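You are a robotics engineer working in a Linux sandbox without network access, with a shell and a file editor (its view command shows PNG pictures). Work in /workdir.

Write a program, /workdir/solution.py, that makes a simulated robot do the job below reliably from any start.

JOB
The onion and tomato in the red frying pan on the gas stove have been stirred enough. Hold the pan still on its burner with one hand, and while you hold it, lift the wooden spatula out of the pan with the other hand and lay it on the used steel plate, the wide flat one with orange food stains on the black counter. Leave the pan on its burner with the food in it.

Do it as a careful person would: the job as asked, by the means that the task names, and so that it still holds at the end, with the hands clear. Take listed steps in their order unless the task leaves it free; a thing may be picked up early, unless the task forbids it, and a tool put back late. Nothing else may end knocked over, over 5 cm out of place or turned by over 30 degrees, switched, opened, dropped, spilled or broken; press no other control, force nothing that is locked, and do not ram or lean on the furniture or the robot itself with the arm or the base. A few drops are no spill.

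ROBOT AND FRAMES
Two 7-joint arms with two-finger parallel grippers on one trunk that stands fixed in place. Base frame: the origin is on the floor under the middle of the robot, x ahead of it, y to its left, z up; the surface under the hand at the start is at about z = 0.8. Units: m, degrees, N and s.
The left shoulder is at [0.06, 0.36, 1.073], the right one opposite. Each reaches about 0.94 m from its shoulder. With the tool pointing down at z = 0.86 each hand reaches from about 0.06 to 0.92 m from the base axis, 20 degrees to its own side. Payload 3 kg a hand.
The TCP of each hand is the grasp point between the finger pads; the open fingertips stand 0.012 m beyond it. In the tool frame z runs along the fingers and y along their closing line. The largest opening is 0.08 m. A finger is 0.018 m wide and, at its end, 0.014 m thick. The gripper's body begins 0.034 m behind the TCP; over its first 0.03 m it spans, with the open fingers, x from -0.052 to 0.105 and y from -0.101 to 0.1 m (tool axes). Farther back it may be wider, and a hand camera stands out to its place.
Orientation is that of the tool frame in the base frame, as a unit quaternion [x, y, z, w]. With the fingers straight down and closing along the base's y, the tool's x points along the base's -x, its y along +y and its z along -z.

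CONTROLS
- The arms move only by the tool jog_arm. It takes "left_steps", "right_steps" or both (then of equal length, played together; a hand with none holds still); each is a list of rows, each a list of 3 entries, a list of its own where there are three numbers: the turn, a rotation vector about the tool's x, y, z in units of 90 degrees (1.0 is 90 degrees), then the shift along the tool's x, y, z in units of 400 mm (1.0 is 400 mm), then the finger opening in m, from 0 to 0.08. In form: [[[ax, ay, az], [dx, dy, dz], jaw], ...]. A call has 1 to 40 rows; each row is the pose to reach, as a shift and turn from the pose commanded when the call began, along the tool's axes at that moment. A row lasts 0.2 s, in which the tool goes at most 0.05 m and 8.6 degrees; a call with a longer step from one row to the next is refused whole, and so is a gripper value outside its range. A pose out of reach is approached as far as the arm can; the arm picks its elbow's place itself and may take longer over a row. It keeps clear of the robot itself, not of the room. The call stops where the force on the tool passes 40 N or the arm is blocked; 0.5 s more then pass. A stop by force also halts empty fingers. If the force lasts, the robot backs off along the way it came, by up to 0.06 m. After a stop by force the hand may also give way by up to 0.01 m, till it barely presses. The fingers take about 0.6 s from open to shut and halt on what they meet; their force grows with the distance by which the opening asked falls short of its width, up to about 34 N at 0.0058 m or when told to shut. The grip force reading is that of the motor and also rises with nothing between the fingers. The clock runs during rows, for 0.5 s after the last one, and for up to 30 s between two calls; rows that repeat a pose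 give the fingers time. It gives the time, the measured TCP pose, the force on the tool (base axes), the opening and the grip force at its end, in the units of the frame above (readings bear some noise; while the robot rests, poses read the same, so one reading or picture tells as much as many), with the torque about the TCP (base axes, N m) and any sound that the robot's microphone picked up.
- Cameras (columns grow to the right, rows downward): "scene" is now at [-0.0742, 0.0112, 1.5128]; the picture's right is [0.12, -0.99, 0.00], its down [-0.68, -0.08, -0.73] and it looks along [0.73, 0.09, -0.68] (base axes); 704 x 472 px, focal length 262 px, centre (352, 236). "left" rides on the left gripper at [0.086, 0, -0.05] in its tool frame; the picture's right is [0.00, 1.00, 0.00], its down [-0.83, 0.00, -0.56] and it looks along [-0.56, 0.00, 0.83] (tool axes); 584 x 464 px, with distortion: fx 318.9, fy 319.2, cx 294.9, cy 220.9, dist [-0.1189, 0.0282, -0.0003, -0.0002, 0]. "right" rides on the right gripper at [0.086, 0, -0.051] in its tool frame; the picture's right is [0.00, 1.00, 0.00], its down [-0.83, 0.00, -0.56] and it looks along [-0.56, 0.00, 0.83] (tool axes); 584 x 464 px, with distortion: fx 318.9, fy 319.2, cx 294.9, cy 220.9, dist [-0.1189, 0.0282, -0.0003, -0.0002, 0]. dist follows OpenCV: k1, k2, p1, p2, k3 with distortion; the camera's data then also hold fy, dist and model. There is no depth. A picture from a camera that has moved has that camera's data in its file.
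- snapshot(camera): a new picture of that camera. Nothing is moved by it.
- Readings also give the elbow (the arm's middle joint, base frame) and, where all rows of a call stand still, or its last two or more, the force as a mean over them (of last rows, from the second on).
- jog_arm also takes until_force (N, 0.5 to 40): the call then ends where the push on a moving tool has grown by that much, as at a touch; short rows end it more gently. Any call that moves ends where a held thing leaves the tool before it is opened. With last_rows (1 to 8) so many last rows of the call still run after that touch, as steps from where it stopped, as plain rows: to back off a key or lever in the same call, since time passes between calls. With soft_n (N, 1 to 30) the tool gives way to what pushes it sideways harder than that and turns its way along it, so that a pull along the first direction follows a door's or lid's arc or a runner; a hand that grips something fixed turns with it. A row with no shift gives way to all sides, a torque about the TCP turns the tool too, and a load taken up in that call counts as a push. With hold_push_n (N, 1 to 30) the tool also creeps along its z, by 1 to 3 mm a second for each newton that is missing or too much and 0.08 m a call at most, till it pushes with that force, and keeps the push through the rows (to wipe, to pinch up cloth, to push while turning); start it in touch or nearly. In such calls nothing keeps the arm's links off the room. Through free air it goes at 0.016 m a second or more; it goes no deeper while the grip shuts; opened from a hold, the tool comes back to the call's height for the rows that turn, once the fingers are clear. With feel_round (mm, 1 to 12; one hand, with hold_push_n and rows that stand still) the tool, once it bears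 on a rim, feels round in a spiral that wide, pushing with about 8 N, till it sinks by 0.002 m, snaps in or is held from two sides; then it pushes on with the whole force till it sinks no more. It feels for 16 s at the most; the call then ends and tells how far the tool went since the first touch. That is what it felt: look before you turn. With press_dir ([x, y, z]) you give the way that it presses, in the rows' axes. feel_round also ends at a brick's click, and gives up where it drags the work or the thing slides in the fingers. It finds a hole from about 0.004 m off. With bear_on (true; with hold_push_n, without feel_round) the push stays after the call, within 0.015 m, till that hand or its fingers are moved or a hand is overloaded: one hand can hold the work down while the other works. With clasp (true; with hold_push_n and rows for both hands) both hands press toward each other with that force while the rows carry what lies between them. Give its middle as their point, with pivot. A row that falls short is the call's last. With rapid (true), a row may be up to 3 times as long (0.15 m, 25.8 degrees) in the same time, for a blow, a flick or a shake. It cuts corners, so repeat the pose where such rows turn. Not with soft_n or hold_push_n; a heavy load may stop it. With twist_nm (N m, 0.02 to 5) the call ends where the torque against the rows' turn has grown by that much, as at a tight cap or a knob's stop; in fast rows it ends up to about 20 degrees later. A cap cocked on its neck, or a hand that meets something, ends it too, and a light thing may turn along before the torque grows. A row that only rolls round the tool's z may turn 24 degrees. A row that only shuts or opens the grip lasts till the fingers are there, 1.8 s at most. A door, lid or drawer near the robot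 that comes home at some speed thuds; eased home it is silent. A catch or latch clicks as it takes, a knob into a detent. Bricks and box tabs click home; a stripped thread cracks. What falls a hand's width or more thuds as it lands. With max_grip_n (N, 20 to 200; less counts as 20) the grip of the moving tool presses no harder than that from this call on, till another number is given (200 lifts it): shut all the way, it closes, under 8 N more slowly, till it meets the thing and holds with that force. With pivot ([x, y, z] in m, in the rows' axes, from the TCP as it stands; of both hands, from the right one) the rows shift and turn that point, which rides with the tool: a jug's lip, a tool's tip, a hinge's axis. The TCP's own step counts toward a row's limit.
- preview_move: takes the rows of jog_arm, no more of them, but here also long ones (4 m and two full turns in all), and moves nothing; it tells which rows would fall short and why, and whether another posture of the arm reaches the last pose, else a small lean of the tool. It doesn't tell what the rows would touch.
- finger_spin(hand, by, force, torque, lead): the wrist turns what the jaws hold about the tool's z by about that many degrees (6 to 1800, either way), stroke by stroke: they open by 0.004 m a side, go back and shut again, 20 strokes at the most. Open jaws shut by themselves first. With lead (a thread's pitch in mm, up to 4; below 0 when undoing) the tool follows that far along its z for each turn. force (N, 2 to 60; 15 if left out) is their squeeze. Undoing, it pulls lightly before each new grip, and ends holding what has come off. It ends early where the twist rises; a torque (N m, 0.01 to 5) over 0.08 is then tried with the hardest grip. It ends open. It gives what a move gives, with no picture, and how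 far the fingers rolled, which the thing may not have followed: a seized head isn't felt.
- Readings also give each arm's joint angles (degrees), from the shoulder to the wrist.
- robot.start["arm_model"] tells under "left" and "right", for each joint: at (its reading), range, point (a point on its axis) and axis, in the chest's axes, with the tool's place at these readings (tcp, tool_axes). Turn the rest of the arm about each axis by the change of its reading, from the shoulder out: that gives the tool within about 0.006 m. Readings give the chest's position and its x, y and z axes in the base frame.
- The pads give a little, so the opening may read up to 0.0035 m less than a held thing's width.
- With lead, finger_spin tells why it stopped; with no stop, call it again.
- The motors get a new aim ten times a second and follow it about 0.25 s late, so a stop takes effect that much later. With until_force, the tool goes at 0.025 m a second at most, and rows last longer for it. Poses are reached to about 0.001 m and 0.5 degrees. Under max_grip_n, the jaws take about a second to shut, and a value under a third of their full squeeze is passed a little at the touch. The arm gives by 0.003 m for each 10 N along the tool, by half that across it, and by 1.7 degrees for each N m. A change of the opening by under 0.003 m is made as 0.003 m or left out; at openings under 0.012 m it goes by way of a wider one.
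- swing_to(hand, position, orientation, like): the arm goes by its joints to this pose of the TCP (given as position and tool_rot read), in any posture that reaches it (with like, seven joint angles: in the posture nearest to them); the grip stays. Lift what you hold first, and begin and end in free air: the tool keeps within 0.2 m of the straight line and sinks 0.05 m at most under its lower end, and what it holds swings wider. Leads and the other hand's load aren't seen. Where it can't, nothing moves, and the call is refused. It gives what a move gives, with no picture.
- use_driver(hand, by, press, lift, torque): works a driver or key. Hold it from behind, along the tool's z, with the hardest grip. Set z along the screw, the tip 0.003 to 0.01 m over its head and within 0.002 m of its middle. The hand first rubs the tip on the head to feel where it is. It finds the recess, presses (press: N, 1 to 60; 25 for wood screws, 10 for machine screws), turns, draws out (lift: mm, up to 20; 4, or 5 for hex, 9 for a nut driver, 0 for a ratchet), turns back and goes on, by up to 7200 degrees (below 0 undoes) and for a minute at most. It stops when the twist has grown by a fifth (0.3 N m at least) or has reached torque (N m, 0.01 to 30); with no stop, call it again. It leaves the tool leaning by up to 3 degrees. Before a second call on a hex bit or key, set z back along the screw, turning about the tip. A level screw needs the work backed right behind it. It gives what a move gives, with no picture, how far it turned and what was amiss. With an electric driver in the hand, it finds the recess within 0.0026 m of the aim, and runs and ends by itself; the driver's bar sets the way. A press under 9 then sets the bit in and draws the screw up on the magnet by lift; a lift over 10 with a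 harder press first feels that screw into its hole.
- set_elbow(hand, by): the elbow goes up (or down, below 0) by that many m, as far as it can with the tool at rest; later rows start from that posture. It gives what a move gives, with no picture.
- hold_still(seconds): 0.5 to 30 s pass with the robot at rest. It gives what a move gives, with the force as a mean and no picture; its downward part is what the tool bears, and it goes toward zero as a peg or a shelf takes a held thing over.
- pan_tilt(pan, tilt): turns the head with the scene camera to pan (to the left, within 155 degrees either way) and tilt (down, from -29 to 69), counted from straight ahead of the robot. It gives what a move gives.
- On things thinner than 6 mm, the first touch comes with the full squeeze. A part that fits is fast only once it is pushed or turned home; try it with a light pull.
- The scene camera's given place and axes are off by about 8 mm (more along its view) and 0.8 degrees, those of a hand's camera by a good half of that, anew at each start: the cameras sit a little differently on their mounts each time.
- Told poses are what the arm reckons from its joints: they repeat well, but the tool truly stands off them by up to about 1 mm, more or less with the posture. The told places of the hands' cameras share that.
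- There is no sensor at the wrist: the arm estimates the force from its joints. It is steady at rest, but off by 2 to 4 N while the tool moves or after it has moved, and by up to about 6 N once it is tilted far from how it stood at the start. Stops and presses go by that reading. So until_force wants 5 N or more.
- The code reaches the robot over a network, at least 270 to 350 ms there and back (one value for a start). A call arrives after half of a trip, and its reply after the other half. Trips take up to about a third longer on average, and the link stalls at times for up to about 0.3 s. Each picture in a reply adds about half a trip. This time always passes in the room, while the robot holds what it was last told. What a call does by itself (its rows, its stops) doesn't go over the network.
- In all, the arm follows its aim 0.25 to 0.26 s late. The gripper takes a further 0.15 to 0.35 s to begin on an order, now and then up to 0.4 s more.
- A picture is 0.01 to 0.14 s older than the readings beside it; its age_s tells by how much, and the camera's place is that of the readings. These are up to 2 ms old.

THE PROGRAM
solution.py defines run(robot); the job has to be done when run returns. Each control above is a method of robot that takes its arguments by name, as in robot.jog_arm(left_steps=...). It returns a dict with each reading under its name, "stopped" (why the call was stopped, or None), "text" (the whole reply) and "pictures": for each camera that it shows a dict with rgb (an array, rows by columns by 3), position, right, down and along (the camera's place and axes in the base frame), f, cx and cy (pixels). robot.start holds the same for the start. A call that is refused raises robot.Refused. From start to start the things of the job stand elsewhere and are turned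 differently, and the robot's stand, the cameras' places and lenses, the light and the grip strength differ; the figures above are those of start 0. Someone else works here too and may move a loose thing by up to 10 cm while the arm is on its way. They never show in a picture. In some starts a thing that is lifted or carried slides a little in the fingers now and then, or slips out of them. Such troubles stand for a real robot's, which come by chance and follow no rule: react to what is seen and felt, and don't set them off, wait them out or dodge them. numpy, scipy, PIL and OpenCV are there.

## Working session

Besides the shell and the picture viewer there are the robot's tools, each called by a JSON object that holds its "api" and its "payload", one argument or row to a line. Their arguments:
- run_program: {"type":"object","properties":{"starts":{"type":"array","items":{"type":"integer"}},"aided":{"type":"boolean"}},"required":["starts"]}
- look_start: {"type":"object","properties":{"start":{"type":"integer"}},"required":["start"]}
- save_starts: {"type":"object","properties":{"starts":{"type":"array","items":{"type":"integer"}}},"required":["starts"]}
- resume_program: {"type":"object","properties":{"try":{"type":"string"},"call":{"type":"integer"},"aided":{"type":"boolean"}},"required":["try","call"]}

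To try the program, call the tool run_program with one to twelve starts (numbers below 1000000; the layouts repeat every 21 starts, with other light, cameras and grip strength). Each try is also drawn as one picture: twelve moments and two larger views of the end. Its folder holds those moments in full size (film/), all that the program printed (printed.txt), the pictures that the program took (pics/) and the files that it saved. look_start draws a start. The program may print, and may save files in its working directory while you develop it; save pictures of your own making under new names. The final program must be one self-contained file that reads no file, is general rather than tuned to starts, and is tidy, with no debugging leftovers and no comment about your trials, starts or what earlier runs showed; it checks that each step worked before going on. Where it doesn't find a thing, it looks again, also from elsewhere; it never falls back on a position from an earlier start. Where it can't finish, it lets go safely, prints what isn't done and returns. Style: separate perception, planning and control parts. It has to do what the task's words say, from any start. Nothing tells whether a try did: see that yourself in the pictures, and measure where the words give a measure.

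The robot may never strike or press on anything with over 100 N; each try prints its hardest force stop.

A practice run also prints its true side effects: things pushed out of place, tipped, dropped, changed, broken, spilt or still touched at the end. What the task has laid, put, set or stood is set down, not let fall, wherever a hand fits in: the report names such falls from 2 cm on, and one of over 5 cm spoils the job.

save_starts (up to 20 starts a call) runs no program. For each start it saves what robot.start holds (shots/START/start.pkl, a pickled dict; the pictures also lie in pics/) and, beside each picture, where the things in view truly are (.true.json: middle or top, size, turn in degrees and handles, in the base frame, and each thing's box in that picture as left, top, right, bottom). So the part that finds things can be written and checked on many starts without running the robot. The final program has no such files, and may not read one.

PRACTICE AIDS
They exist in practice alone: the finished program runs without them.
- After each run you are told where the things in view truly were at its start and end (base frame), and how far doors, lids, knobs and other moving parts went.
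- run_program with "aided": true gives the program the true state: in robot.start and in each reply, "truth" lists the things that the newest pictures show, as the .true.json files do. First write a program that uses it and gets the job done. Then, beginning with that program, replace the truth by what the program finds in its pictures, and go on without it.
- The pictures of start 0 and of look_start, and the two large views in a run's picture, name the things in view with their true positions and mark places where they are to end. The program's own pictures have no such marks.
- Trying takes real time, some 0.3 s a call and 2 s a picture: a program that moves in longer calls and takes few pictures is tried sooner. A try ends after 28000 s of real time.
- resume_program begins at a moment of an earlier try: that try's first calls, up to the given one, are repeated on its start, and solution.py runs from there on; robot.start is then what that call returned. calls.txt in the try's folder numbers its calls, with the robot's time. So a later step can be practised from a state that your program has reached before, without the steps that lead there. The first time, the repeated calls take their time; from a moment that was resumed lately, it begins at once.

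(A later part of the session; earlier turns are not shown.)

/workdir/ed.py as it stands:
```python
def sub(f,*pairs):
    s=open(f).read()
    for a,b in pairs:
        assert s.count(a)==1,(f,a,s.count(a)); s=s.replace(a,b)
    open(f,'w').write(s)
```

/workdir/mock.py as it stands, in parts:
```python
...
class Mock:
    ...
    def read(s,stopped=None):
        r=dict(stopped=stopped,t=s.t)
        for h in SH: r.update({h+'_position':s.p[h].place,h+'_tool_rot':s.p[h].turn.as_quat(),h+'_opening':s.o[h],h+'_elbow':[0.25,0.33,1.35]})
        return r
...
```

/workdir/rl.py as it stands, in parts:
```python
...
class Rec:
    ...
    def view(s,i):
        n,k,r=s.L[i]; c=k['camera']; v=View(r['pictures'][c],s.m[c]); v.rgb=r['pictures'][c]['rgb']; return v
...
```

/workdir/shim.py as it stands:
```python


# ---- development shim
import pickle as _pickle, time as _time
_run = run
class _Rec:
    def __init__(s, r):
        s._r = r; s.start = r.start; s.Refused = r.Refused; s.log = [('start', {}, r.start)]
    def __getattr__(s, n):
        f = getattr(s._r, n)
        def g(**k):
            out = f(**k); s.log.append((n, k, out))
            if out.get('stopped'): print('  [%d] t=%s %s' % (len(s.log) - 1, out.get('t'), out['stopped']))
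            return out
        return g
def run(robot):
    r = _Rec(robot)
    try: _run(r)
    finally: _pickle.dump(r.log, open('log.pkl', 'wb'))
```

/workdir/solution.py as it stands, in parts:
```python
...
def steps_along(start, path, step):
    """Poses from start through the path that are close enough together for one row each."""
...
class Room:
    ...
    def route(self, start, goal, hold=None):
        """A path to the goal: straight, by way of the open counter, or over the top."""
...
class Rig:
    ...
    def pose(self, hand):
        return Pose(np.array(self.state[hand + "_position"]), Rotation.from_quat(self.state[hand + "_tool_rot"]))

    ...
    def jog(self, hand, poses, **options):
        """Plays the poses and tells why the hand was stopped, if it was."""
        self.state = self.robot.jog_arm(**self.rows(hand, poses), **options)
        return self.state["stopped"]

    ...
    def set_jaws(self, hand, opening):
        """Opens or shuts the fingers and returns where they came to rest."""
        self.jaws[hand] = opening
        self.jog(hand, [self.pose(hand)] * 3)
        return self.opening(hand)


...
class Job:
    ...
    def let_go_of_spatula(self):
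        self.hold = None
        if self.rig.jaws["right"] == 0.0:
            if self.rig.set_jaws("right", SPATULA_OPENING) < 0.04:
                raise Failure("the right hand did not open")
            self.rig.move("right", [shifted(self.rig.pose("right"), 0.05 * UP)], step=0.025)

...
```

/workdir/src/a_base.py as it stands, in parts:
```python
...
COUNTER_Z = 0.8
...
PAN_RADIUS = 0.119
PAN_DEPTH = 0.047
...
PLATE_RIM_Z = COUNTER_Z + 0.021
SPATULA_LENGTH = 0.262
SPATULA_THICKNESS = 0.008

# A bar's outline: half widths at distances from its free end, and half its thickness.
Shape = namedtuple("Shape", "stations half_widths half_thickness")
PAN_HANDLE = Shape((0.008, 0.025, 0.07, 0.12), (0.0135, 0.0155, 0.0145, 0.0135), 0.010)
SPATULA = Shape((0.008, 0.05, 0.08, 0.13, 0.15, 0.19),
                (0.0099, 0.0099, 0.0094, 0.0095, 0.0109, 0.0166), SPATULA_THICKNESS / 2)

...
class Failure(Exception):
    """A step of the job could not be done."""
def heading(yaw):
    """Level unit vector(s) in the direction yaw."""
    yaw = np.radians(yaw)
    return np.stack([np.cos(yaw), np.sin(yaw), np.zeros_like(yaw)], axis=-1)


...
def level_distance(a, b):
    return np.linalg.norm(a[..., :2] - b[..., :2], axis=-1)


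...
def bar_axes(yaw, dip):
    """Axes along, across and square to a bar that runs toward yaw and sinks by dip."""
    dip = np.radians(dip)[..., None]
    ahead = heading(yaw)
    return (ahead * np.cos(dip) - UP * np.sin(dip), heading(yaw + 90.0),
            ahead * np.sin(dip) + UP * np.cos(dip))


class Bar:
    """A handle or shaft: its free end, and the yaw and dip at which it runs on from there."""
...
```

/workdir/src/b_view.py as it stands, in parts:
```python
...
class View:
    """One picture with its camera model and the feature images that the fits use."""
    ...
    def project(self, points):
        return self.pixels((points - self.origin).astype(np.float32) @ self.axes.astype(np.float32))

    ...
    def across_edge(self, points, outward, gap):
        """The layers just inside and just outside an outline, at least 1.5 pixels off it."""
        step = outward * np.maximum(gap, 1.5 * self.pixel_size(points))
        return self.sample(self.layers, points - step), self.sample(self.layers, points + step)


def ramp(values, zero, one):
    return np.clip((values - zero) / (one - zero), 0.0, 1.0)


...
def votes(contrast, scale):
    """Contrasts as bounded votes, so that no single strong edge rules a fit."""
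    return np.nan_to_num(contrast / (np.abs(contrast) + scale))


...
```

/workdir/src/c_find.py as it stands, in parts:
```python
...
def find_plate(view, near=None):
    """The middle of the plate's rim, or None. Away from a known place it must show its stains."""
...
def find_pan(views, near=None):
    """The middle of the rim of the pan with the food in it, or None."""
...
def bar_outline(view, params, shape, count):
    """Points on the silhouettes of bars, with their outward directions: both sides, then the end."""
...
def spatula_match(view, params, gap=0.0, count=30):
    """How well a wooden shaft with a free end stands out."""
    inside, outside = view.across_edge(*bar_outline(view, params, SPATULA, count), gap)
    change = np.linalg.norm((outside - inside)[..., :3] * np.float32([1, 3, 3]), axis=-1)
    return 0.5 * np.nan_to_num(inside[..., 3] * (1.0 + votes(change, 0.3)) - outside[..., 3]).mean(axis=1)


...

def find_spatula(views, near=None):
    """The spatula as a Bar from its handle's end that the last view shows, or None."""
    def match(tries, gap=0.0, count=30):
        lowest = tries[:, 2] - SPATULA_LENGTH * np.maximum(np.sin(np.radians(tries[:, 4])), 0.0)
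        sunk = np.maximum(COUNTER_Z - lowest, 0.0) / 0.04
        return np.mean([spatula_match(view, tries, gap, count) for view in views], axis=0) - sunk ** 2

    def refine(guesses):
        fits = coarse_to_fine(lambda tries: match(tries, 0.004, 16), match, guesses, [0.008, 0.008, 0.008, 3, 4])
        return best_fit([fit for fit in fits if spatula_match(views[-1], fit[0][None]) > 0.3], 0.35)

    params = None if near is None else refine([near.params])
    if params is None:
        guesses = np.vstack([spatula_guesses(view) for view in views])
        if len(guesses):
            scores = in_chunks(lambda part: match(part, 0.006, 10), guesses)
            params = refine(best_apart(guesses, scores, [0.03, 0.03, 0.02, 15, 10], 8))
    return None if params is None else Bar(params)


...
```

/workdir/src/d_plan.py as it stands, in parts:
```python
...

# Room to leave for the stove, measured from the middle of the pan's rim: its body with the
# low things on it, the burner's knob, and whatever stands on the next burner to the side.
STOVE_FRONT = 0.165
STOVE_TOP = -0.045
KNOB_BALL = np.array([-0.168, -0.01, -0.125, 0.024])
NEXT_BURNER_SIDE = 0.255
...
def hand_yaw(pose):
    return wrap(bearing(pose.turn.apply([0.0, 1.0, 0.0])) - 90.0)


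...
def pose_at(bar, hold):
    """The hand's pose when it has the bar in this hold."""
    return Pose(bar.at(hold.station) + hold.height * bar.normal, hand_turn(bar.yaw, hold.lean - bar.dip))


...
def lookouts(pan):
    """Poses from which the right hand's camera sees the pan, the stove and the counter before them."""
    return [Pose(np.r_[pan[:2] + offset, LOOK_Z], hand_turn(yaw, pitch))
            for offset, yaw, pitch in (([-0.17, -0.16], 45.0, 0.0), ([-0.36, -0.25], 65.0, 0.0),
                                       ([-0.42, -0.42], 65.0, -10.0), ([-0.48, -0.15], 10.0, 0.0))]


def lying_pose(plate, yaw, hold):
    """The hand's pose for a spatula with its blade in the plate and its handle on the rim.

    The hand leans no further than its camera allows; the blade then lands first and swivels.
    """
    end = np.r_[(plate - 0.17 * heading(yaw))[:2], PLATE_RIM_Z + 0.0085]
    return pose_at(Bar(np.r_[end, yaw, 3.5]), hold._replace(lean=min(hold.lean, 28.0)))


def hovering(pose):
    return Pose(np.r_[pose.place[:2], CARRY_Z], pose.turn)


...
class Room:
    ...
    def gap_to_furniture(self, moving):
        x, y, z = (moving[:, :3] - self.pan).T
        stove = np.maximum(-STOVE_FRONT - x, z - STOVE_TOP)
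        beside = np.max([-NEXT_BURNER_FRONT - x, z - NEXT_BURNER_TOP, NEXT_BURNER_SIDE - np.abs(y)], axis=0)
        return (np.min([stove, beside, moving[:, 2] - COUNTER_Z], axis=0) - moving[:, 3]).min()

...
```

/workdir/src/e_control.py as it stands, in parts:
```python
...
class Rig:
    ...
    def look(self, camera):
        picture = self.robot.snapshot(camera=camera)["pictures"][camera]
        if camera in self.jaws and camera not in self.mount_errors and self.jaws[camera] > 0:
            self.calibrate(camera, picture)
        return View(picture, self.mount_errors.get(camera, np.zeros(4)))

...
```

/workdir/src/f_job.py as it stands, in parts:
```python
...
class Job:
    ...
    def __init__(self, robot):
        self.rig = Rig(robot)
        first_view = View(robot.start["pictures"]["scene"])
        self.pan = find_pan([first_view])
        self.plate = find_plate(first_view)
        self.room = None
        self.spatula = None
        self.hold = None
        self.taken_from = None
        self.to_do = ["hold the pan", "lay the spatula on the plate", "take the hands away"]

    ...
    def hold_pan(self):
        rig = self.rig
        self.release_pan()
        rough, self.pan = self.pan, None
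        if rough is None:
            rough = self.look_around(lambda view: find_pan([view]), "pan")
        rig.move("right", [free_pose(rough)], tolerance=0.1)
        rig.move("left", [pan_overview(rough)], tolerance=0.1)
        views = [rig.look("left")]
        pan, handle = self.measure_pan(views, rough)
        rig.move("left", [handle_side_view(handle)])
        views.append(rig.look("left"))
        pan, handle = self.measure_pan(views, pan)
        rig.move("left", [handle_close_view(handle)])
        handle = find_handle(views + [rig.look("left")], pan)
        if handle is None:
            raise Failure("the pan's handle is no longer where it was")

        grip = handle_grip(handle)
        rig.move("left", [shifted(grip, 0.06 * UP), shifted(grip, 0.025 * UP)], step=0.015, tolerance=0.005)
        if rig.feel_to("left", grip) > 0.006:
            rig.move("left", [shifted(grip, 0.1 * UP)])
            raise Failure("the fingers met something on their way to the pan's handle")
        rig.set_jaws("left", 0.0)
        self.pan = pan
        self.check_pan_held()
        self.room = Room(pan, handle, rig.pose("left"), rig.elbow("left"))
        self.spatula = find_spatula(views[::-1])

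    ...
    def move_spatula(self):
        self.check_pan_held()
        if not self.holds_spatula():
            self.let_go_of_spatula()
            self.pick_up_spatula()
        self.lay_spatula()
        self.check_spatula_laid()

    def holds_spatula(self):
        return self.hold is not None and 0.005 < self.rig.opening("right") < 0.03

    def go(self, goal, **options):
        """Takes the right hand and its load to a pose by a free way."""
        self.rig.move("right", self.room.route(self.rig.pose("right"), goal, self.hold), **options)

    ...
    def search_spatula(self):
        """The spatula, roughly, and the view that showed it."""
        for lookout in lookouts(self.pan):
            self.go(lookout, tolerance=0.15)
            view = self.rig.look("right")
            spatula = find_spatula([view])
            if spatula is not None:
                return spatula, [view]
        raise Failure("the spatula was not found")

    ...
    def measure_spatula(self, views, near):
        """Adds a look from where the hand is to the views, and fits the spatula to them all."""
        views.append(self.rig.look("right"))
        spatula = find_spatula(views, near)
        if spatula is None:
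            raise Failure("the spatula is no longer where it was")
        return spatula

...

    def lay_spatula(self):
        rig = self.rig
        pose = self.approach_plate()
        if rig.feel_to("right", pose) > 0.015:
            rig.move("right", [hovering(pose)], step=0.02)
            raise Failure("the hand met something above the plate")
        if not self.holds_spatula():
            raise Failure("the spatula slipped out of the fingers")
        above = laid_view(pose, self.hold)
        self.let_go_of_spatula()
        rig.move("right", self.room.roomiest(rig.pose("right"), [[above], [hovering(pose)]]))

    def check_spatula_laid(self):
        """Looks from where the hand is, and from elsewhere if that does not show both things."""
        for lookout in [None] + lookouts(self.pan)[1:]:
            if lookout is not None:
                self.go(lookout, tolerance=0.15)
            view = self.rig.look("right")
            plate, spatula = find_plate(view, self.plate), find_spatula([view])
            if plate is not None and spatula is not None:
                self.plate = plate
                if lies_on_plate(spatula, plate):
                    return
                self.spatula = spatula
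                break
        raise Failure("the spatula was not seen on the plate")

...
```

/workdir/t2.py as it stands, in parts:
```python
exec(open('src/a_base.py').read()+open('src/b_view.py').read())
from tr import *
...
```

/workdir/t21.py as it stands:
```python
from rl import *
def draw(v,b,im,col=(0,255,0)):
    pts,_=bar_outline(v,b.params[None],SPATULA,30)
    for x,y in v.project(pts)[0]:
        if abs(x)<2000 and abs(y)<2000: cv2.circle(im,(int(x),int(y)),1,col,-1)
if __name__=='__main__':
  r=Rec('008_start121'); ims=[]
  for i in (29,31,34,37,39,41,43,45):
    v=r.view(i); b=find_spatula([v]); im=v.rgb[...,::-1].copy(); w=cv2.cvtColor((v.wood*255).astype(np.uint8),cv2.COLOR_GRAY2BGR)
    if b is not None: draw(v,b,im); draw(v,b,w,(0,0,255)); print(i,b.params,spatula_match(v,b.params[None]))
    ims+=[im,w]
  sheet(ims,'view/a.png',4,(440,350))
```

View /workdir/view/a.png

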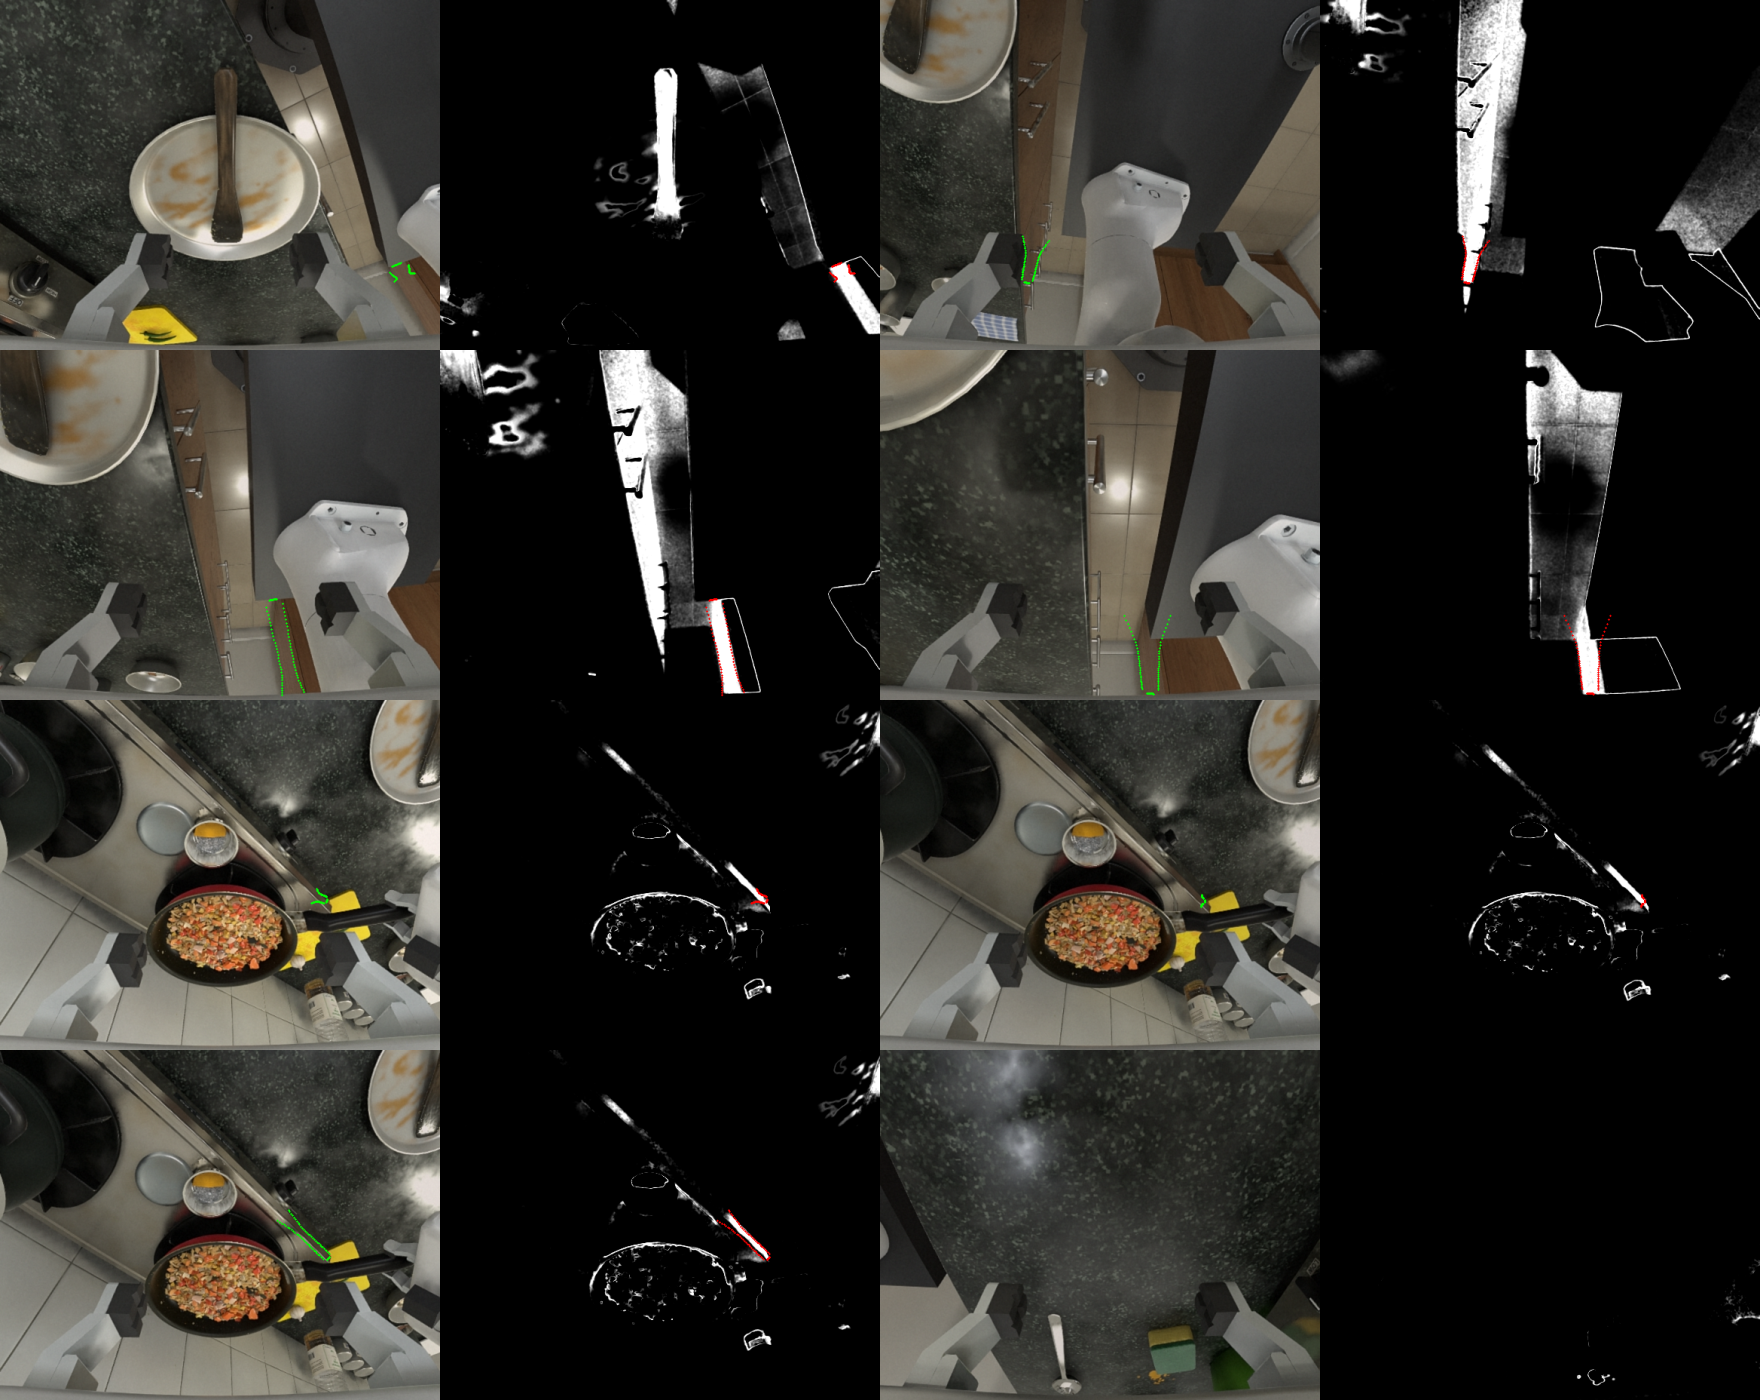

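```bash
cd /workdir && cp -r src src_008 && python - <<'E'
from ed import sub
sub('src/a_base.py',
('''SPATULA_THICKNESS = 0.008
''','''SPATULA_THICKNESS = 0.008

# The furniture, measured from the middle of the pan's rim.
COUNTER_FRONT = 0.6
STOVE_FRONT = 0.15
STOVE_TOP = -0.075
'''))
sub('src/c_find.py',
('''    """How well a wooden shaft with a free end stands out."""
    inside, outside = view.across_edge(*bar_outline(view, params, SPATULA, count), gap)
    change = np.linalg.norm((outside - inside)[..., :3] * np.float32([1, 3, 3]), axis=-1)
    return 0.5 * np.nan_to_num(inside[..., 3] * (1.0 + votes(change, 0.3)) - outside[..., 3]).mean(axis=1)
''','''    """How well a wooden shaft with a free end stands out; one seen end-on counts for nothing."""
    points, outward = bar_outline(view, params, SPATULA, count)
    inside, outside = view.across_edge(points, outward, gap)
    change = np.linalg.norm((outside - inside)[..., :3] * np.float32([1, 3, 3]), axis=-1)
    edges = 0.5 * np.nan_to_num(inside[..., 3] * (1.0 + votes(change, 0.3)) - outside[..., 3]).mean(axis=1)
    length = np.linalg.norm(view.project(points[:, 0]) - view.project(points[:, count - 1]), axis=1)
    return edges * ramp(length, 35.0, 70.0)


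def lack_of_support(params, pan):
    """How far spatulas are from resting on the counter, on the stove or in the pan."""
    along = bar_axes(params[:, 3], params[:, 4])[0]
    points = params[:, None, :3] + np.linspace(0.0, SPATULA_LENGTH, 7)[:, None] * along[:, None]
    behind_front = points[..., 0] - pan[0] + STOVE_FRONT
    ground = np.where(level_distance(points, pan) < PAN_RADIUS, pan[2] - PAN_DEPTH,
                      np.where(behind_front > 0, pan[2] + STOVE_TOP, COUNTER_Z))
    height = points[..., 2] - ground
    sunk = np.maximum(np.minimum(-height, behind_front), COUNTER_Z - points[..., 2]).max(axis=1)
    overhang = pan[0] - COUNTER_FRONT - points[:, 3, 0]
    return np.max([sunk, height.min(axis=1) - 0.03, overhang, np.zeros(len(params))], axis=0)
'''),
('''def find_spatula(views, near=None):''','''def find_spatula(views, pan, near=None):'''),
('''        lowest = tries[:, 2] - SPATULA_LENGTH * np.maximum(np.sin(np.radians(tries[:, 4])), 0.0)
        sunk = np.maximum(COUNTER_Z - lowest, 0.0) / 0.04
        return np.mean([spatula_match(view, tries, gap, count) for view in views], axis=0) - sunk ** 2
''','''        seen = np.mean([spatula_match(view, tries, gap, count) for view in views], axis=0)
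        return seen - (lack_of_support(tries, pan) / 0.04) ** 2
'''))
E
cat > t22.py <<'E'
from t21 import *
import os,sys
names=sorted(n for n in os.listdir('runs') if n[:3] in sys.argv[1:] and os.path.exists(f'runs/{n}/log.pkl'))
for n in names:
    r=Rec(n); pan=find_pan([View(r.L[0][2]['pictures']['scene'])])
    pan=find_pan([r.view(i) for i in r.snaps[:2]],pan)
    out=[]
    for i in r.snaps:
        v=r.view(i); b=find_spatula([v],pan); c=r.L[i][1]['camera'][0]
        if b is None: out.append(f'{i}{c}:-'); continue
        pts,_=bar_outline(v,b.params[None],SPATULA,30); ln=np.linalg.norm(v.project(pts[:,0])-v.project(pts[:,29]))
        e=b.end-pan
        out.append(f'{i}{c}:({e[0]:.3f},{e[1]:.3f},{b.end[2]:.3f},{b.yaw:.0f},{b.dip:.0f}) s{spatula_match(v,b.params[None])[0]:.2f} L{ln:.0f} u{lack_of_support(b.params[None],pan)[0]:.3f}')
    print(n,pan); print('   '+'\n   '.join(o for o in out if not o.endswith('-')),[o for o in out if o.endswith('-')])
E
time python t22.py 008
```

```text
008_start110 [0.828 0.008 0.99 ]
   3l:(-0.201,-0.104,1.023,38,17) s0.68 L189 u0.000
   5l:(-0.040,0.021,0.966,-114,4) s0.58 L146 u0.000
   7l:(-0.052,-0.142,0.943,98,-15) s0.50 L124 u0.003
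   12r:(-0.203,-0.100,1.035,39,17) s0.67 L129 u0.000
   15r:(-0.204,-0.100,1.035,39,19) s0.56 L134 u0.000
   24r:(-0.416,0.099,0.796,-111,-23) s0.49 L85 u0.004
   29r:(-0.472,-0.038,0.833,60,7) s0.62 L183 u0.000
   33l:(-0.476,-0.045,0.814,60,2) s0.35 L170 u0.000 ['22r:-']
008_start113 [0.88  0.012 0.99 ]
   3l:(-0.199,-0.109,1.019,42,13) s0.76 L187 u0.000
   5l:(-0.120,-0.055,0.992,-102,13) s0.65 L106 u0.001
   7l:(-0.055,-0.139,0.943,99,-17) s0.54 L122 u0.002
   12r:(-0.205,-0.110,1.045,40,18) s0.73 L128 u0.000
   15r:(-0.204,-0.103,1.032,39,17) s0.66 L138 u0.000
   22r:(-0.565,0.033,0.827,-77,-30) s0.40 L70 u0.000
   24r:(-0.385,-0.226,0.799,-110,-23) s0.39 L81 u0.001
   29r:(-0.433,-0.358,0.835,61,6) s0.69 L179 u0.000 ['33l:-']
008_start114 [0.828 0.009 0.993]
   3l:(-0.200,-0.094,1.035,36,20) s0.71 L214 u0.000
   5l:(-0.155,-0.043,1.023,-92,19) s0.63 L73 u0.000
   7l:(-0.054,-0.142,0.945,76,-4) s0.51 L155 u0.003
   12r:(-0.203,-0.105,1.041,40,18) s0.71 L131 u0.000
   15r:(-0.201,-0.099,1.031,39,17) s0.58 L131 u0.000
   22r:(-0.636,0.220,0.840,-78,-25) s0.50 L72 u0.010
   24r:(-0.452,0.077,0.801,-112,-19) s0.50 L72 u0.000
   29r:(-0.521,-0.076,0.832,61,6) s0.65 L188 u0.000
   33l:(-0.213,0.106,1.079,-53,31) s0.41 L70 u0.003 []
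008_start115 [0.828 0.007 0.992]
   3l:(-0.202,-0.094,1.036,37,19) s0.67 L212 u0.000
   5l:(-0.155,-0.046,1.020,-92,19) s0.60 L72 u0.002
   7l:(-0.050,-0.142,0.946,111,-20) s0.53 L88 u0.001
   12r:(-0.201,-0.101,1.039,40,17) s0.71 L135 u0.000
   15r:(-0.202,-0.100,1.034,39,18) s0.58 L148 u0.000
   30r:(-0.512,-0.057,0.834,60,6) s0.66 L195 u0.000 ['22r:-', '24r:-', '34l:-']
008_start116 [0.88  0.112 0.992]
   3l:(-0.200,-0.103,1.028,40,16) s0.74 L184 u0.000
   5l:(-0.162,-0.044,1.026,-90,20) s0.64 L71 u0.002
   7l:(-0.045,-0.124,0.944,101,-16) s0.55 L131 u0.003
   12r:(-0.205,-0.105,1.038,40,18) s0.72 L127 u0.000
   15r:(-0.205,-0.103,1.034,39,17) s0.61 L137 u0.000
   22r:(-0.165,0.053,0.906,-92,1) s0.41 L70 u0.000
   24r:(-0.391,-0.322,0.804,-112,-23) s0.37 L94 u0.000
   30r:(-0.439,-0.439,0.831,60,5) s0.66 L185 u0.000
   34l:(-0.218,0.103,1.078,-51,31) s0.38 L70 u0.002 []
008_start119 [0.879 0.06  0.987]
   3l:(-0.202,-0.104,1.026,40,15) s0.75 L192 u0.000
   5l:(-0.124,-0.045,0.997,-101,14) s0.68 L105 u0.000
   7l:(-0.048,-0.131,0.939,86,-9) s0.57 L149 u0.003
   12r:(-0.204,-0.106,1.042,40,18) s0.72 L126 u0.000
   15r:(-0.204,-0.102,1.033,39,17) s0.64 L135 u0.000
   22r:(-0.630,0.069,0.881,-78,18) s0.39 L128 u0.004
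   24r:(-0.608,-0.071,0.812,-82,-10) s0.37 L73 u0.000
   29r:(-0.524,-0.297,0.832,59,6) s0.64 L181 u0.000
   33l:(-0.408,-0.051,0.931,-114,30) s0.39 L70 u0.001 []
008_start120 [0.828 0.059 0.989]
   3l:(-0.200,-0.106,1.021,41,14) s0.74 L193 u0.000
   5l:(-0.157,-0.057,1.016,-92,19) s0.61 L70 u0.000
   7l:(-0.048,-0.139,0.940,94,-13) s0.52 L138 u0.003
   12r:(-0.204,-0.104,1.039,40,18) s0.70 L126 u0.000
   15r:(-0.204,-0.100,1.035,39,20) s0.60 L125 u0.000
   22r:(-0.615,0.234,0.798,-82,-34) s0.39 L71 u0.002
   24r:(-0.433,0.035,0.797,-115,-23) s0.52 L87 u0.003
   29r:(-0.496,-0.101,0.838,59,9) s0.65 L179 u0.001 ['33l:-']
008_start121 [0.829 0.01  0.992]
   3l:(-0.196,-0.112,1.014,43,12) s0.75 L181 u0.000
   5l:(-0.028,0.014,0.957,-116,3) s0.62 L148 u0.003
   7l:(-0.052,-0.135,0.945,98,-15) s0.49 L132 u0.002
   12r:(-0.206,-0.107,1.044,40,18) s0.69 L128 u0.000
   15r:(-0.205,-0.101,1.032,39,17) s0.61 L135 u0.000
   29r:(-0.554,-0.109,0.835,61,7) s0.62 L180 u0.000
   31r:(-0.594,0.191,0.799,93,-6) s0.45 L121 u0.001
   34r:(-0.597,0.481,0.817,-92,-10) s0.45 L70 u0.002
   43r:(-0.159,0.090,0.947,-95,-24) s0.35 L78 u0.000 ['22r:-', '24r:-', '37r:-', '39r:-', '41r:-', '45r:-', '47r:-', '49r:-']
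008_start122 [0.826 0.006 0.988]
   3l:(-0.200,-0.113,1.007,44,8) s0.69 L194 u0.000
   5l:(-0.128,-0.058,0.995,-101,15) s0.67 L97 u0.000
   7l:(-0.060,-0.148,0.942,89,-11) s0.42 L139 u0.002
   12r:(-0.202,-0.095,1.031,40,18) s0.66 L120 u0.000
   15r:(-0.202,-0.097,1.033,39,18) s0.55 L127 u0.000
   24r:(-0.405,0.020,0.798,-113,-22) s0.42 L76 u0.002
   29r:(-0.464,-0.117,0.832,61,7) s0.57 L178 u0.000
   33l:(-0.474,-0.123,0.819,61,2) s0.78 L157 u0.000 ['22r:-']
008_start123 [0.878 0.06  0.991]
   3l:(-0.201,-0.101,1.031,39,18) s0.78 L172 u0.000
   5l:(-0.152,-0.051,1.017,-93,18) s0.60 L78 u0.001
   7l:(-0.049,-0.128,0.944,98,-15) s0.52 L133 u0.002
   12r:(-0.202,-0.102,1.038,39,18) s0.71 L124 u0.000
   15r:(-0.202,-0.100,1.032,38,17) s0.62 L137 u0.000
   22r:(-0.556,0.257,0.837,-92,2) s0.38 L70 u0.000
   29r:(-0.421,-0.223,0.841,59,8) s0.65 L184 u0.000
   33l:(-0.404,-0.217,0.802,67,-15) s0.53 L107 u0.000 ['24r:-']
008_start125 [0.878 0.06  0.99 ]
   3l:(-0.200,-0.102,1.026,39,16) s0.77 L194 u0.000
   5l:(-0.160,-0.038,1.026,-91,20) s0.63 L71 u0.000
   7l:(-0.046,-0.140,0.941,71,0) s0.50 L155 u0.004
   12r:(-0.203,-0.106,1.041,40,18) s0.74 L132 u0.000
   15r:(-0.204,-0.102,1.036,38,20) s0.66 L134 u0.000
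   22r:(-0.584,-0.177,0.823,101,-2) s0.48 L70 u0.010
   29r:(-0.510,-0.417,0.827,60,5) s0.68 L190 u0.000 ['24r:-', '33l:-']
008_start129 [0.828 0.008 0.992]
   3l:(-0.201,-0.100,1.030,38,17) s0.77 L189 u0.000
   5l:(-0.191,-0.127,1.016,41,16) s0.61 L194 u0.001
   7l:(-0.044,-0.132,0.943,94,-13) s0.54 L137 u0.004
   12r:(-0.204,-0.102,1.040,39,18) s0.74 L123 u0.000
   15r:(-0.204,-0.099,1.033,38,18) s0.60 L130 u0.000
   22r:(-0.568,0.086,0.819,101,-12) s0.48 L70 u0.000
   24r:(-0.404,-0.156,0.807,-114,-24) s0.46 L180 u0.000
   29r:(-0.456,-0.271,0.838,60,8) s0.66 L180 u0.000
   33l:(-0.425,-0.232,0.800,70,-24) s0.56 L80 u0.000 []
real	1m30.370s
user	1m24.412s
sys	0m1.997s
```

```bash
cd /workdir && python - <<'E'
from ed import sub
sub('src/c_find.py',('ramp(length, 35.0, 70.0)','ramp(length, 45.0, 90.0)'))
sub('src/d_plan.py',
('''# Room to leave for the stove, measured from the middle of the pan's rim: its body with the
# low things on it, the burner's knob, and whatever stands on the next burner to the side.
STOVE_FRONT = 0.165
STOVE_TOP = -0.045
''','''# Room to leave for the stove, measured from the middle of the pan's rim: its body with the
# low things on it, the burner's knob, and whatever stands on the next burner to the side.
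STOVE_ZONE_FRONT = STOVE_FRONT + 0.015
STOVE_ZONE_TOP = STOVE_TOP + 0.03
'''),
('np.maximum(-STOVE_FRONT - x, z - STOVE_TOP)','np.maximum(-STOVE_ZONE_FRONT - x, z - STOVE_ZONE_TOP)'),
('''def lying_pose(plate, yaw, hold):
    """The hand's pose for a spatula with its blade in the plate and its handle on the rim.

    The hand leans no further than its camera allows; the blade then lands first and swivels.
    """
    end = np.r_[(plate - 0.17 * heading(yaw))[:2], PLATE_RIM_Z + 0.0085]
    return pose_at(Bar(np.r_[end, yaw, 3.5]), hold._replace(lean=min(hold.lean, 28.0)))
''','''def lying_spatula(plate, yaw):
    """A spatula with its blade in the plate and its handle on the rim."""
    return Bar(np.r_[(plate - 0.17 * heading(yaw))[:2], PLATE_RIM_Z + 0.0085, yaw, 3.5])


def lying_pose(plate, yaw, hold):
    """The hand's pose to lay it so. If its camera keeps it from leaning enough, the blade lands first."""
    return pose_at(lying_spatula(plate, yaw), hold._replace(lean=min(hold.lean, 28.0)))
'''))
sub('src/f_job.py',
('''        self.spatula = None
        self.hold = None
''','''        self.spatula = None
        self.looks_made = 0
        self.hold = None
'''),
('find_spatula(views[::-1])','find_spatula(views[::-1], pan)'),
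('''        self.lay_spatula()
        self.check_spatula_laid()
''','''        self.check_spatula_laid(self.lay_spatula())
'''),
('''        """The spatula, roughly, and the view that showed it."""
        for lookout in lookouts(self.pan):
            self.go(lookout, tolerance=0.15)
            view = self.rig.look("right")
            spatula = find_spatula([view])
''','''        """The spatula, roughly, and the view that showed it. A search goes on where the last one ended."""
        poses = lookouts(self.pan)
        for _ in poses:
            self.looks_made += 1
            self.go(poses[(self.looks_made - 1) % len(poses)], tolerance=0.15)
            view = self.rig.look("right")
            spatula = find_spatula([view], self.pan)
'''),
('find_spatula(views, near)','find_spatula(views, self.pan, near)'),
('''        if not self.holds_spatula():
            raise Failure("the spatula is not in the fingers")
''','''        if not self.holds_spatula():
            raise Failure("the spatula is not in the fingers")
        self.looks_made = 0
'''),
('''    def lay_spatula(self):
        rig = self.rig
''','''    def lay_spatula(self):
        """Sets the spatula down on the plate and returns how it should lie now."""
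        rig = self.rig
'''),
('''[[above], [hovering(pose)]]))

    def check_spatula_laid(self):
''','''[[above], [hovering(pose)]]))
        return lying_spatula(self.plate, hand_yaw(pose))

    def check_spatula_laid(self, expected):
'''),
('find_plate(view, self.plate), find_spatula([view])','find_plate(view, self.plate), find_spatula([view], self.pan, expected)'))
E
python mock.py | tail -21 | cut -c1-220 | head -4; time python t22.py 008 007 | grep -v '^   [57]l'
```

```text
0 t 54 calls 22 prev 2 cpu 0.2 short 0 gap 0.03 plate [-0.331 -0.227] [('grip', [0.03, 0.0]), ('lay', 60)] []
1 t 54 calls 22 prev 2 cpu 0.2 short 0 gap 0.03 plate [-0.432 -0.028] [('grip', [0.03, 0.0]), ('lay', 60)] []
2 t 54 calls 22 prev 2 cpu 0.2 short 0 gap 0.03 plate [-0.438 -0.292] [('grip', [0.03, 0.0]), ('lay', 60)] []
3 t 54 calls 22 prev 2 cpu 0.2 short 0 gap 0.03 plate [-0.369 -0.122] [('grip', [0.03, 0.0]), ('lay', 60)] []
007_start1 [0.829 0.061 0.991]
   3l:(-0.201,-0.102,1.031,39,17) s0.77 L171 u0.000
   12r:(-0.205,-0.107,1.041,40,17) s0.68 L135 u0.000
   15r:(-0.204,-0.103,1.033,39,18) s0.59 L134 u0.000
   22r:(-0.632,0.157,0.837,-77,-29) s0.50 L90 u0.007
   24r:(-0.457,-0.047,0.805,-116,-21) s0.46 L172 u0.000
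   29r:(-0.518,-0.177,0.831,60,7) s0.57 L187 u0.000
   33l:(-0.502,-0.159,0.798,62,-16) s0.49 L127 u0.002 []
007_start12 [0.78  0.06  0.992]
   3l:(-0.199,-0.105,1.025,40,15) s0.75 L177 u0.000
   12r:(-0.205,-0.103,1.038,40,17) s0.74 L129 u0.000
   15r:(-0.204,-0.100,1.032,39,18) s0.57 L133 u0.000
   23r:(-0.558,0.072,0.832,-80,-38) s0.44 L90 u0.002
   25r:(-0.393,-0.307,0.811,-98,-19) s0.35 L92 u0.000
   30r:(-0.411,-0.448,0.827,76,6) s0.71 L181 u0.002
   34l:(-0.178,0.142,1.057,-69,25) s0.37 L133 u0.000 []
007_start23 [0.828 0.059 0.99 ]
   3l:(-0.202,-0.100,1.030,39,17) s0.77 L189 u0.000
   12r:(-0.205,-0.101,1.039,40,18) s0.71 L131 u0.000
   15r:(-0.205,-0.098,1.034,39,18) s0.64 L143 u0.000
   23r:(-0.194,-0.115,1.036,45,18) s0.73 L113 u0.000
   25r:(-0.193,-0.115,1.037,45,18) s0.69 L130 u0.000
   28r:(-0.193,-0.114,1.030,44,16) s0.61 L151 u0.000
   36r:(-0.178,-0.130,1.030,50,16) s0.74 L115 u0.000
   38r:(-0.177,-0.131,1.030,52,18) s0.64 L126 u0.000
   41r:(-0.177,-0.132,1.029,50,15) s0.64 L157 u0.000
   49r:(-0.615,0.106,0.939,-77,28) s0.50 L90 u0.000
   51r:(-0.469,-0.319,0.801,-97,-24) s0.43 L95 u0.000
   57r:(-0.484,-0.453,0.827,75,6) s0.70 L184 u0.001 ['61l:-']
007_start28 [0.775 0.109 0.995]
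   3l:(-0.199,-0.096,1.038,37,18) s0.74 L175 u0.000
   12r:(-0.200,-0.101,1.035,39,17) s0.71 L130 u0.000
   15r:(-0.200,-0.100,1.034,39,19) s0.55 L135 u0.000
   22r:(-0.623,0.126,0.833,-80,-30) s0.39 L90 u0.003
   29r:(-0.529,-0.208,0.829,60,7) s0.62 L185 u0.001
   33l:(-0.405,0.014,0.931,-120,30) s0.37 L90 u0.002 ['24r:-']
007_start4 [0.878 0.108 0.989]
   3l:(-0.202,-0.100,1.028,37,19) s0.72 L191 u0.000
   12r:(-0.204,-0.100,1.034,39,17) s0.69 L126 u0.000
   15r:(-0.204,-0.099,1.033,39,18) s0.58 L135 u0.000
   22r:(-0.150,0.116,0.901,-116,-4) s0.43 L90 u0.000
   29r:(-0.543,-0.153,0.824,61,5) s0.57 L179 u0.000
   33l:(-0.407,0.062,0.800,-126,-0) s0.41 L160 u0.000 ['24r:-']
007_start5 [0.827 0.007 0.991]
   3l:(-0.202,-0.100,1.029,39,16) s0.75 L181 u0.000
   8s:(-0.592,0.485,0.806,-91,1) s0.44 L90 u0.000
   11l:(-0.201,-0.101,1.026,39,15) s0.75 L179 u0.000
   13l:(-0.132,-0.029,1.008,-95,17) s0.54 L90 u0.000
   15l:(-0.156,-0.198,1.017,-23,18) s0.68 L90 u0.000
   16s:(-0.594,0.438,0.809,-90,2) s0.41 L90 u0.001
   19l:(-0.198,-0.108,1.016,42,12) s0.76 L180 u0.000
   21l:(-0.102,0.005,1.000,-93,19) s0.58 L97 u0.000
   23l:(-0.159,-0.190,1.018,-24,18) s0.69 L90 u0.000
   27l:(-0.202,-0.100,1.028,39,16) s0.75 L182 u0.000
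   29l:(-0.126,0.002,1.016,-95,17) s0.50 L100 u0.000
   31l:(-0.158,-0.191,1.017,-21,19) s0.69 L94 u0.000 ['24s:-']
008_start110 [0.828 0.008 0.99 ]
   3l:(-0.201,-0.104,1.023,38,17) s0.68 L189 u0.000
   12r:(-0.203,-0.100,1.035,39,17) s0.67 L129 u0.000
   15r:(-0.204,-0.100,1.035,39,19) s0.56 L134 u0.000
   24r:(-0.417,0.096,0.798,-111,-23) s0.48 L96 u0.002
   29r:(-0.472,-0.038,0.833,60,7) s0.62 L183 u0.000
   33l:(-0.476,-0.045,0.814,60,2) s0.35 L170 u0.000 ['22r:-']
008_start113 [0.88  0.012 0.99 ]
   3l:(-0.199,-0.109,1.019,42,13) s0.76 L187 u0.000
   12r:(-0.205,-0.110,1.045,40,18) s0.73 L128 u0.000
   15r:(-0.204,-0.103,1.032,39,17) s0.66 L138 u0.000
   22r:(-0.562,0.021,0.831,-77,-32) s0.38 L92 u0.001
   24r:(-0.387,-0.233,0.802,-110,-23) s0.37 L99 u0.000
   29r:(-0.433,-0.358,0.835,61,6) s0.69 L179 u0.000 ['33l:-']
008_start114 [0.828 0.009 0.993]
   3l:(-0.200,-0.094,1.035,36,20) s0.71 L214 u0.000
   12r:(-0.203,-0.105,1.041,40,18) s0.71 L131 u0.000
   15r:(-0.201,-0.099,1.031,39,17) s0.58 L131 u0.000
   22r:(-0.636,0.219,0.840,-77,-27) s0.50 L92 u0.010
   24r:(-0.461,0.059,0.808,-113,-19) s0.46 L108 u0.000
   29r:(-0.521,-0.076,0.832,61,6) s0.65 L188 u0.000
   33l:(-0.146,0.080,1.017,-66,22) s0.36 L89 u0.001 []
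008_start115 [0.828 0.007 0.992]
   3l:(-0.202,-0.094,1.036,37,19) s0.67 L212 u0.000
   12r:(-0.201,-0.101,1.039,40,17) s0.71 L135 u0.000
   15r:(-0.202,-0.100,1.034,39,18) s0.58 L148 u0.000
   30r:(-0.512,-0.057,0.834,60,6) s0.66 L195 u0.000 ['22r:-', '24r:-', '34l:-']
008_start116 [0.88  0.112 0.992]
   3l:(-0.200,-0.103,1.028,40,16) s0.74 L184 u0.000
   12r:(-0.205,-0.105,1.038,40,18) s0.72 L127 u0.000
   15r:(-0.205,-0.103,1.034,39,17) s0.61 L137 u0.000
   24r:(-0.386,-0.312,0.799,-111,-23) s0.38 L102 u0.001
   30r:(-0.439,-0.439,0.831,60,5) s0.66 L185 u0.000 ['22r:-', '34l:-']
008_start119 [0.879 0.06  0.987]
   3l:(-0.202,-0.104,1.026,40,15) s0.75 L192 u0.000
   12r:(-0.204,-0.106,1.042,40,18) s0.72 L126 u0.000
   15r:(-0.204,-0.102,1.033,39,17) s0.64 L135 u0.000
   22r:(-0.630,0.069,0.881,-78,18) s0.39 L128 u0.004
   29r:(-0.524,-0.297,0.832,59,6) s0.64 L181 u0.000 ['24r:-', '33l:-']
008_start120 [0.828 0.059 0.989]
   3l:(-0.200,-0.106,1.021,41,14) s0.74 L193 u0.000
   12r:(-0.204,-0.104,1.039,40,18) s0.70 L126 u0.000
   15r:(-0.204,-0.100,1.035,39,20) s0.60 L125 u0.000
   22r:(-0.585,0.047,0.837,100,-16) s0.41 L137 u0.007
   24r:(-0.436,0.030,0.800,-115,-23) s0.48 L102 u0.000
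   29r:(-0.496,-0.101,0.838,59,9) s0.65 L179 u0.001 ['33l:-']
008_start121 [0.829 0.01  0.992]
   3l:(-0.196,-0.112,1.014,43,12) s0.75 L181 u0.000
   12r:(-0.206,-0.107,1.044,40,18) s0.69 L128 u0.000
   15r:(-0.205,-0.101,1.032,39,17) s0.61 L135 u0.000
   29r:(-0.554,-0.109,0.835,61,7) s0.62 L180 u0.000
   31r:(-0.594,0.191,0.799,93,-6) s0.45 L121 u0.001
   34r:(-0.599,0.462,0.827,-91,-5) s0.42 L90 u0.002
   43r:(-0.149,0.142,0.902,-92,-13) s0.38 L91 u0.001 ['22r:-', '24r:-', '37r:-', '39r:-', '41r:-', '45r:-', '47r:-', '49r:-']
008_start122 [0.826 0.006 0.988]
   3l:(-0.200,-0.113,1.007,44,8) s0.69 L194 u0.000
   12r:(-0.202,-0.095,1.031,40,18) s0.66 L120 u0.000
   15r:(-0.202,-0.097,1.033,39,18) s0.55 L127 u0.000
   24r:(-0.406,0.008,0.799,-114,-24) s0.42 L91 u0.001
   29r:(-0.464,-0.117,0.832,61,7) s0.57 L178 u0.000
   33l:(-0.474,-0.123,0.819,61,2) s0.78 L157 u0.000 ['22r:-']
008_start123 [0.878 0.06  0.991]
   3l:(-0.199,-0.106,1.022,41,14) s0.78 L174 u0.000
   12r:(-0.202,-0.102,1.038,39,18) s0.71 L124 u0.000
   15r:(-0.202,-0.100,1.032,38,17) s0.62 L137 u0.000
   29r:(-0.421,-0.223,0.841,59,8) s0.65 L184 u0.000
   33l:(-0.404,-0.217,0.802,67,-15) s0.53 L107 u0.000 ['22r:-', '24r:-']
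008_start125 [0.878 0.06  0.99 ]
   3l:(-0.200,-0.102,1.026,39,16) s0.77 L194 u0.000
   12r:(-0.203,-0.106,1.041,40,18) s0.74 L132 u0.000
   15r:(-0.204,-0.102,1.036,38,20) s0.66 L134 u0.000
   22r:(-0.592,-0.175,0.837,97,-17) s0.45 L108 u0.008
   29r:(-0.510,-0.417,0.827,60,5) s0.68 L190 u0.000 ['24r:-', '33l:-']
008_start129 [0.828 0.008 0.992]
   3l:(-0.201,-0.100,1.030,38,17) s0.77 L189 u0.000
   12r:(-0.204,-0.102,1.040,39,18) s0.74 L123 u0.000
   15r:(-0.204,-0.099,1.033,38,18) s0.60 L130 u0.000
   22r:(-0.579,0.149,0.801,-82,-37) s0.49 L90 u0.000
   24r:(-0.402,-0.153,0.805,-114,-24) s0.47 L150 u0.000
   29r:(-0.456,-0.271,0.838,60,8) s0.66 L180 u0.000
   33l:(-0.362,-0.084,0.860,-116,14) s0.44 L105 u0.001 []
real	2m13.137s
user	2m1.940s
sys	0m3.240s
```

```bash
cd /workdir && cat > shim_drop.py <<'E'


# ---- development shim: forced drop during the carry
_PARTS = {(0.444, 0.118): 0.5, (0.529, -0.199): 0.35, (0.39, 0.08): 0.75, (0.526, -0.18): 0.6,
          (0.441, -0.088): 0.2, (0.36, 0.049): 0.62, (0.543, -0.016): 1.0}
_Job = Job
class Job(_Job):
    def __init__(s, robot):
        _Job.__init__(s, robot)
        key = min(_PARTS, key=lambda k: np.hypot(*(s.plate[:2] - k)))
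        s.part = _PARTS[key] if np.hypot(*(s.plate[:2] - key)) < 0.03 else 0.45
        print('drop at', s.part)
    def go(s, goal, **o):
        if s.hold is not None and s.part is not None:
            rig = s.rig
            poses = steps_along(rig.pose('right'), s.room.route(rig.pose('right'), goal, s.hold), 0.03)
            n = max(1, int(round(s.part * len(poses)))); s.part = None
            rig.jog('right', poses[:n])
            rig.set_jaws('right', 0.04); rig.set_jaws('right', 0.0)
            s.let_go_of_spatula()
            for p in lookouts(s.pan)[::-1]:
                _Job.go(s, p, tolerance=0.15); rig.look('right')
            raise Failure('forced drop')
        return _Job.go(s, goal, **o)
E
cat src/*.py shim_drop.py shim.py > solution.py && python -c "import ast;ast.parse(open('solution.py').read())"
```

```text
(no output)
```

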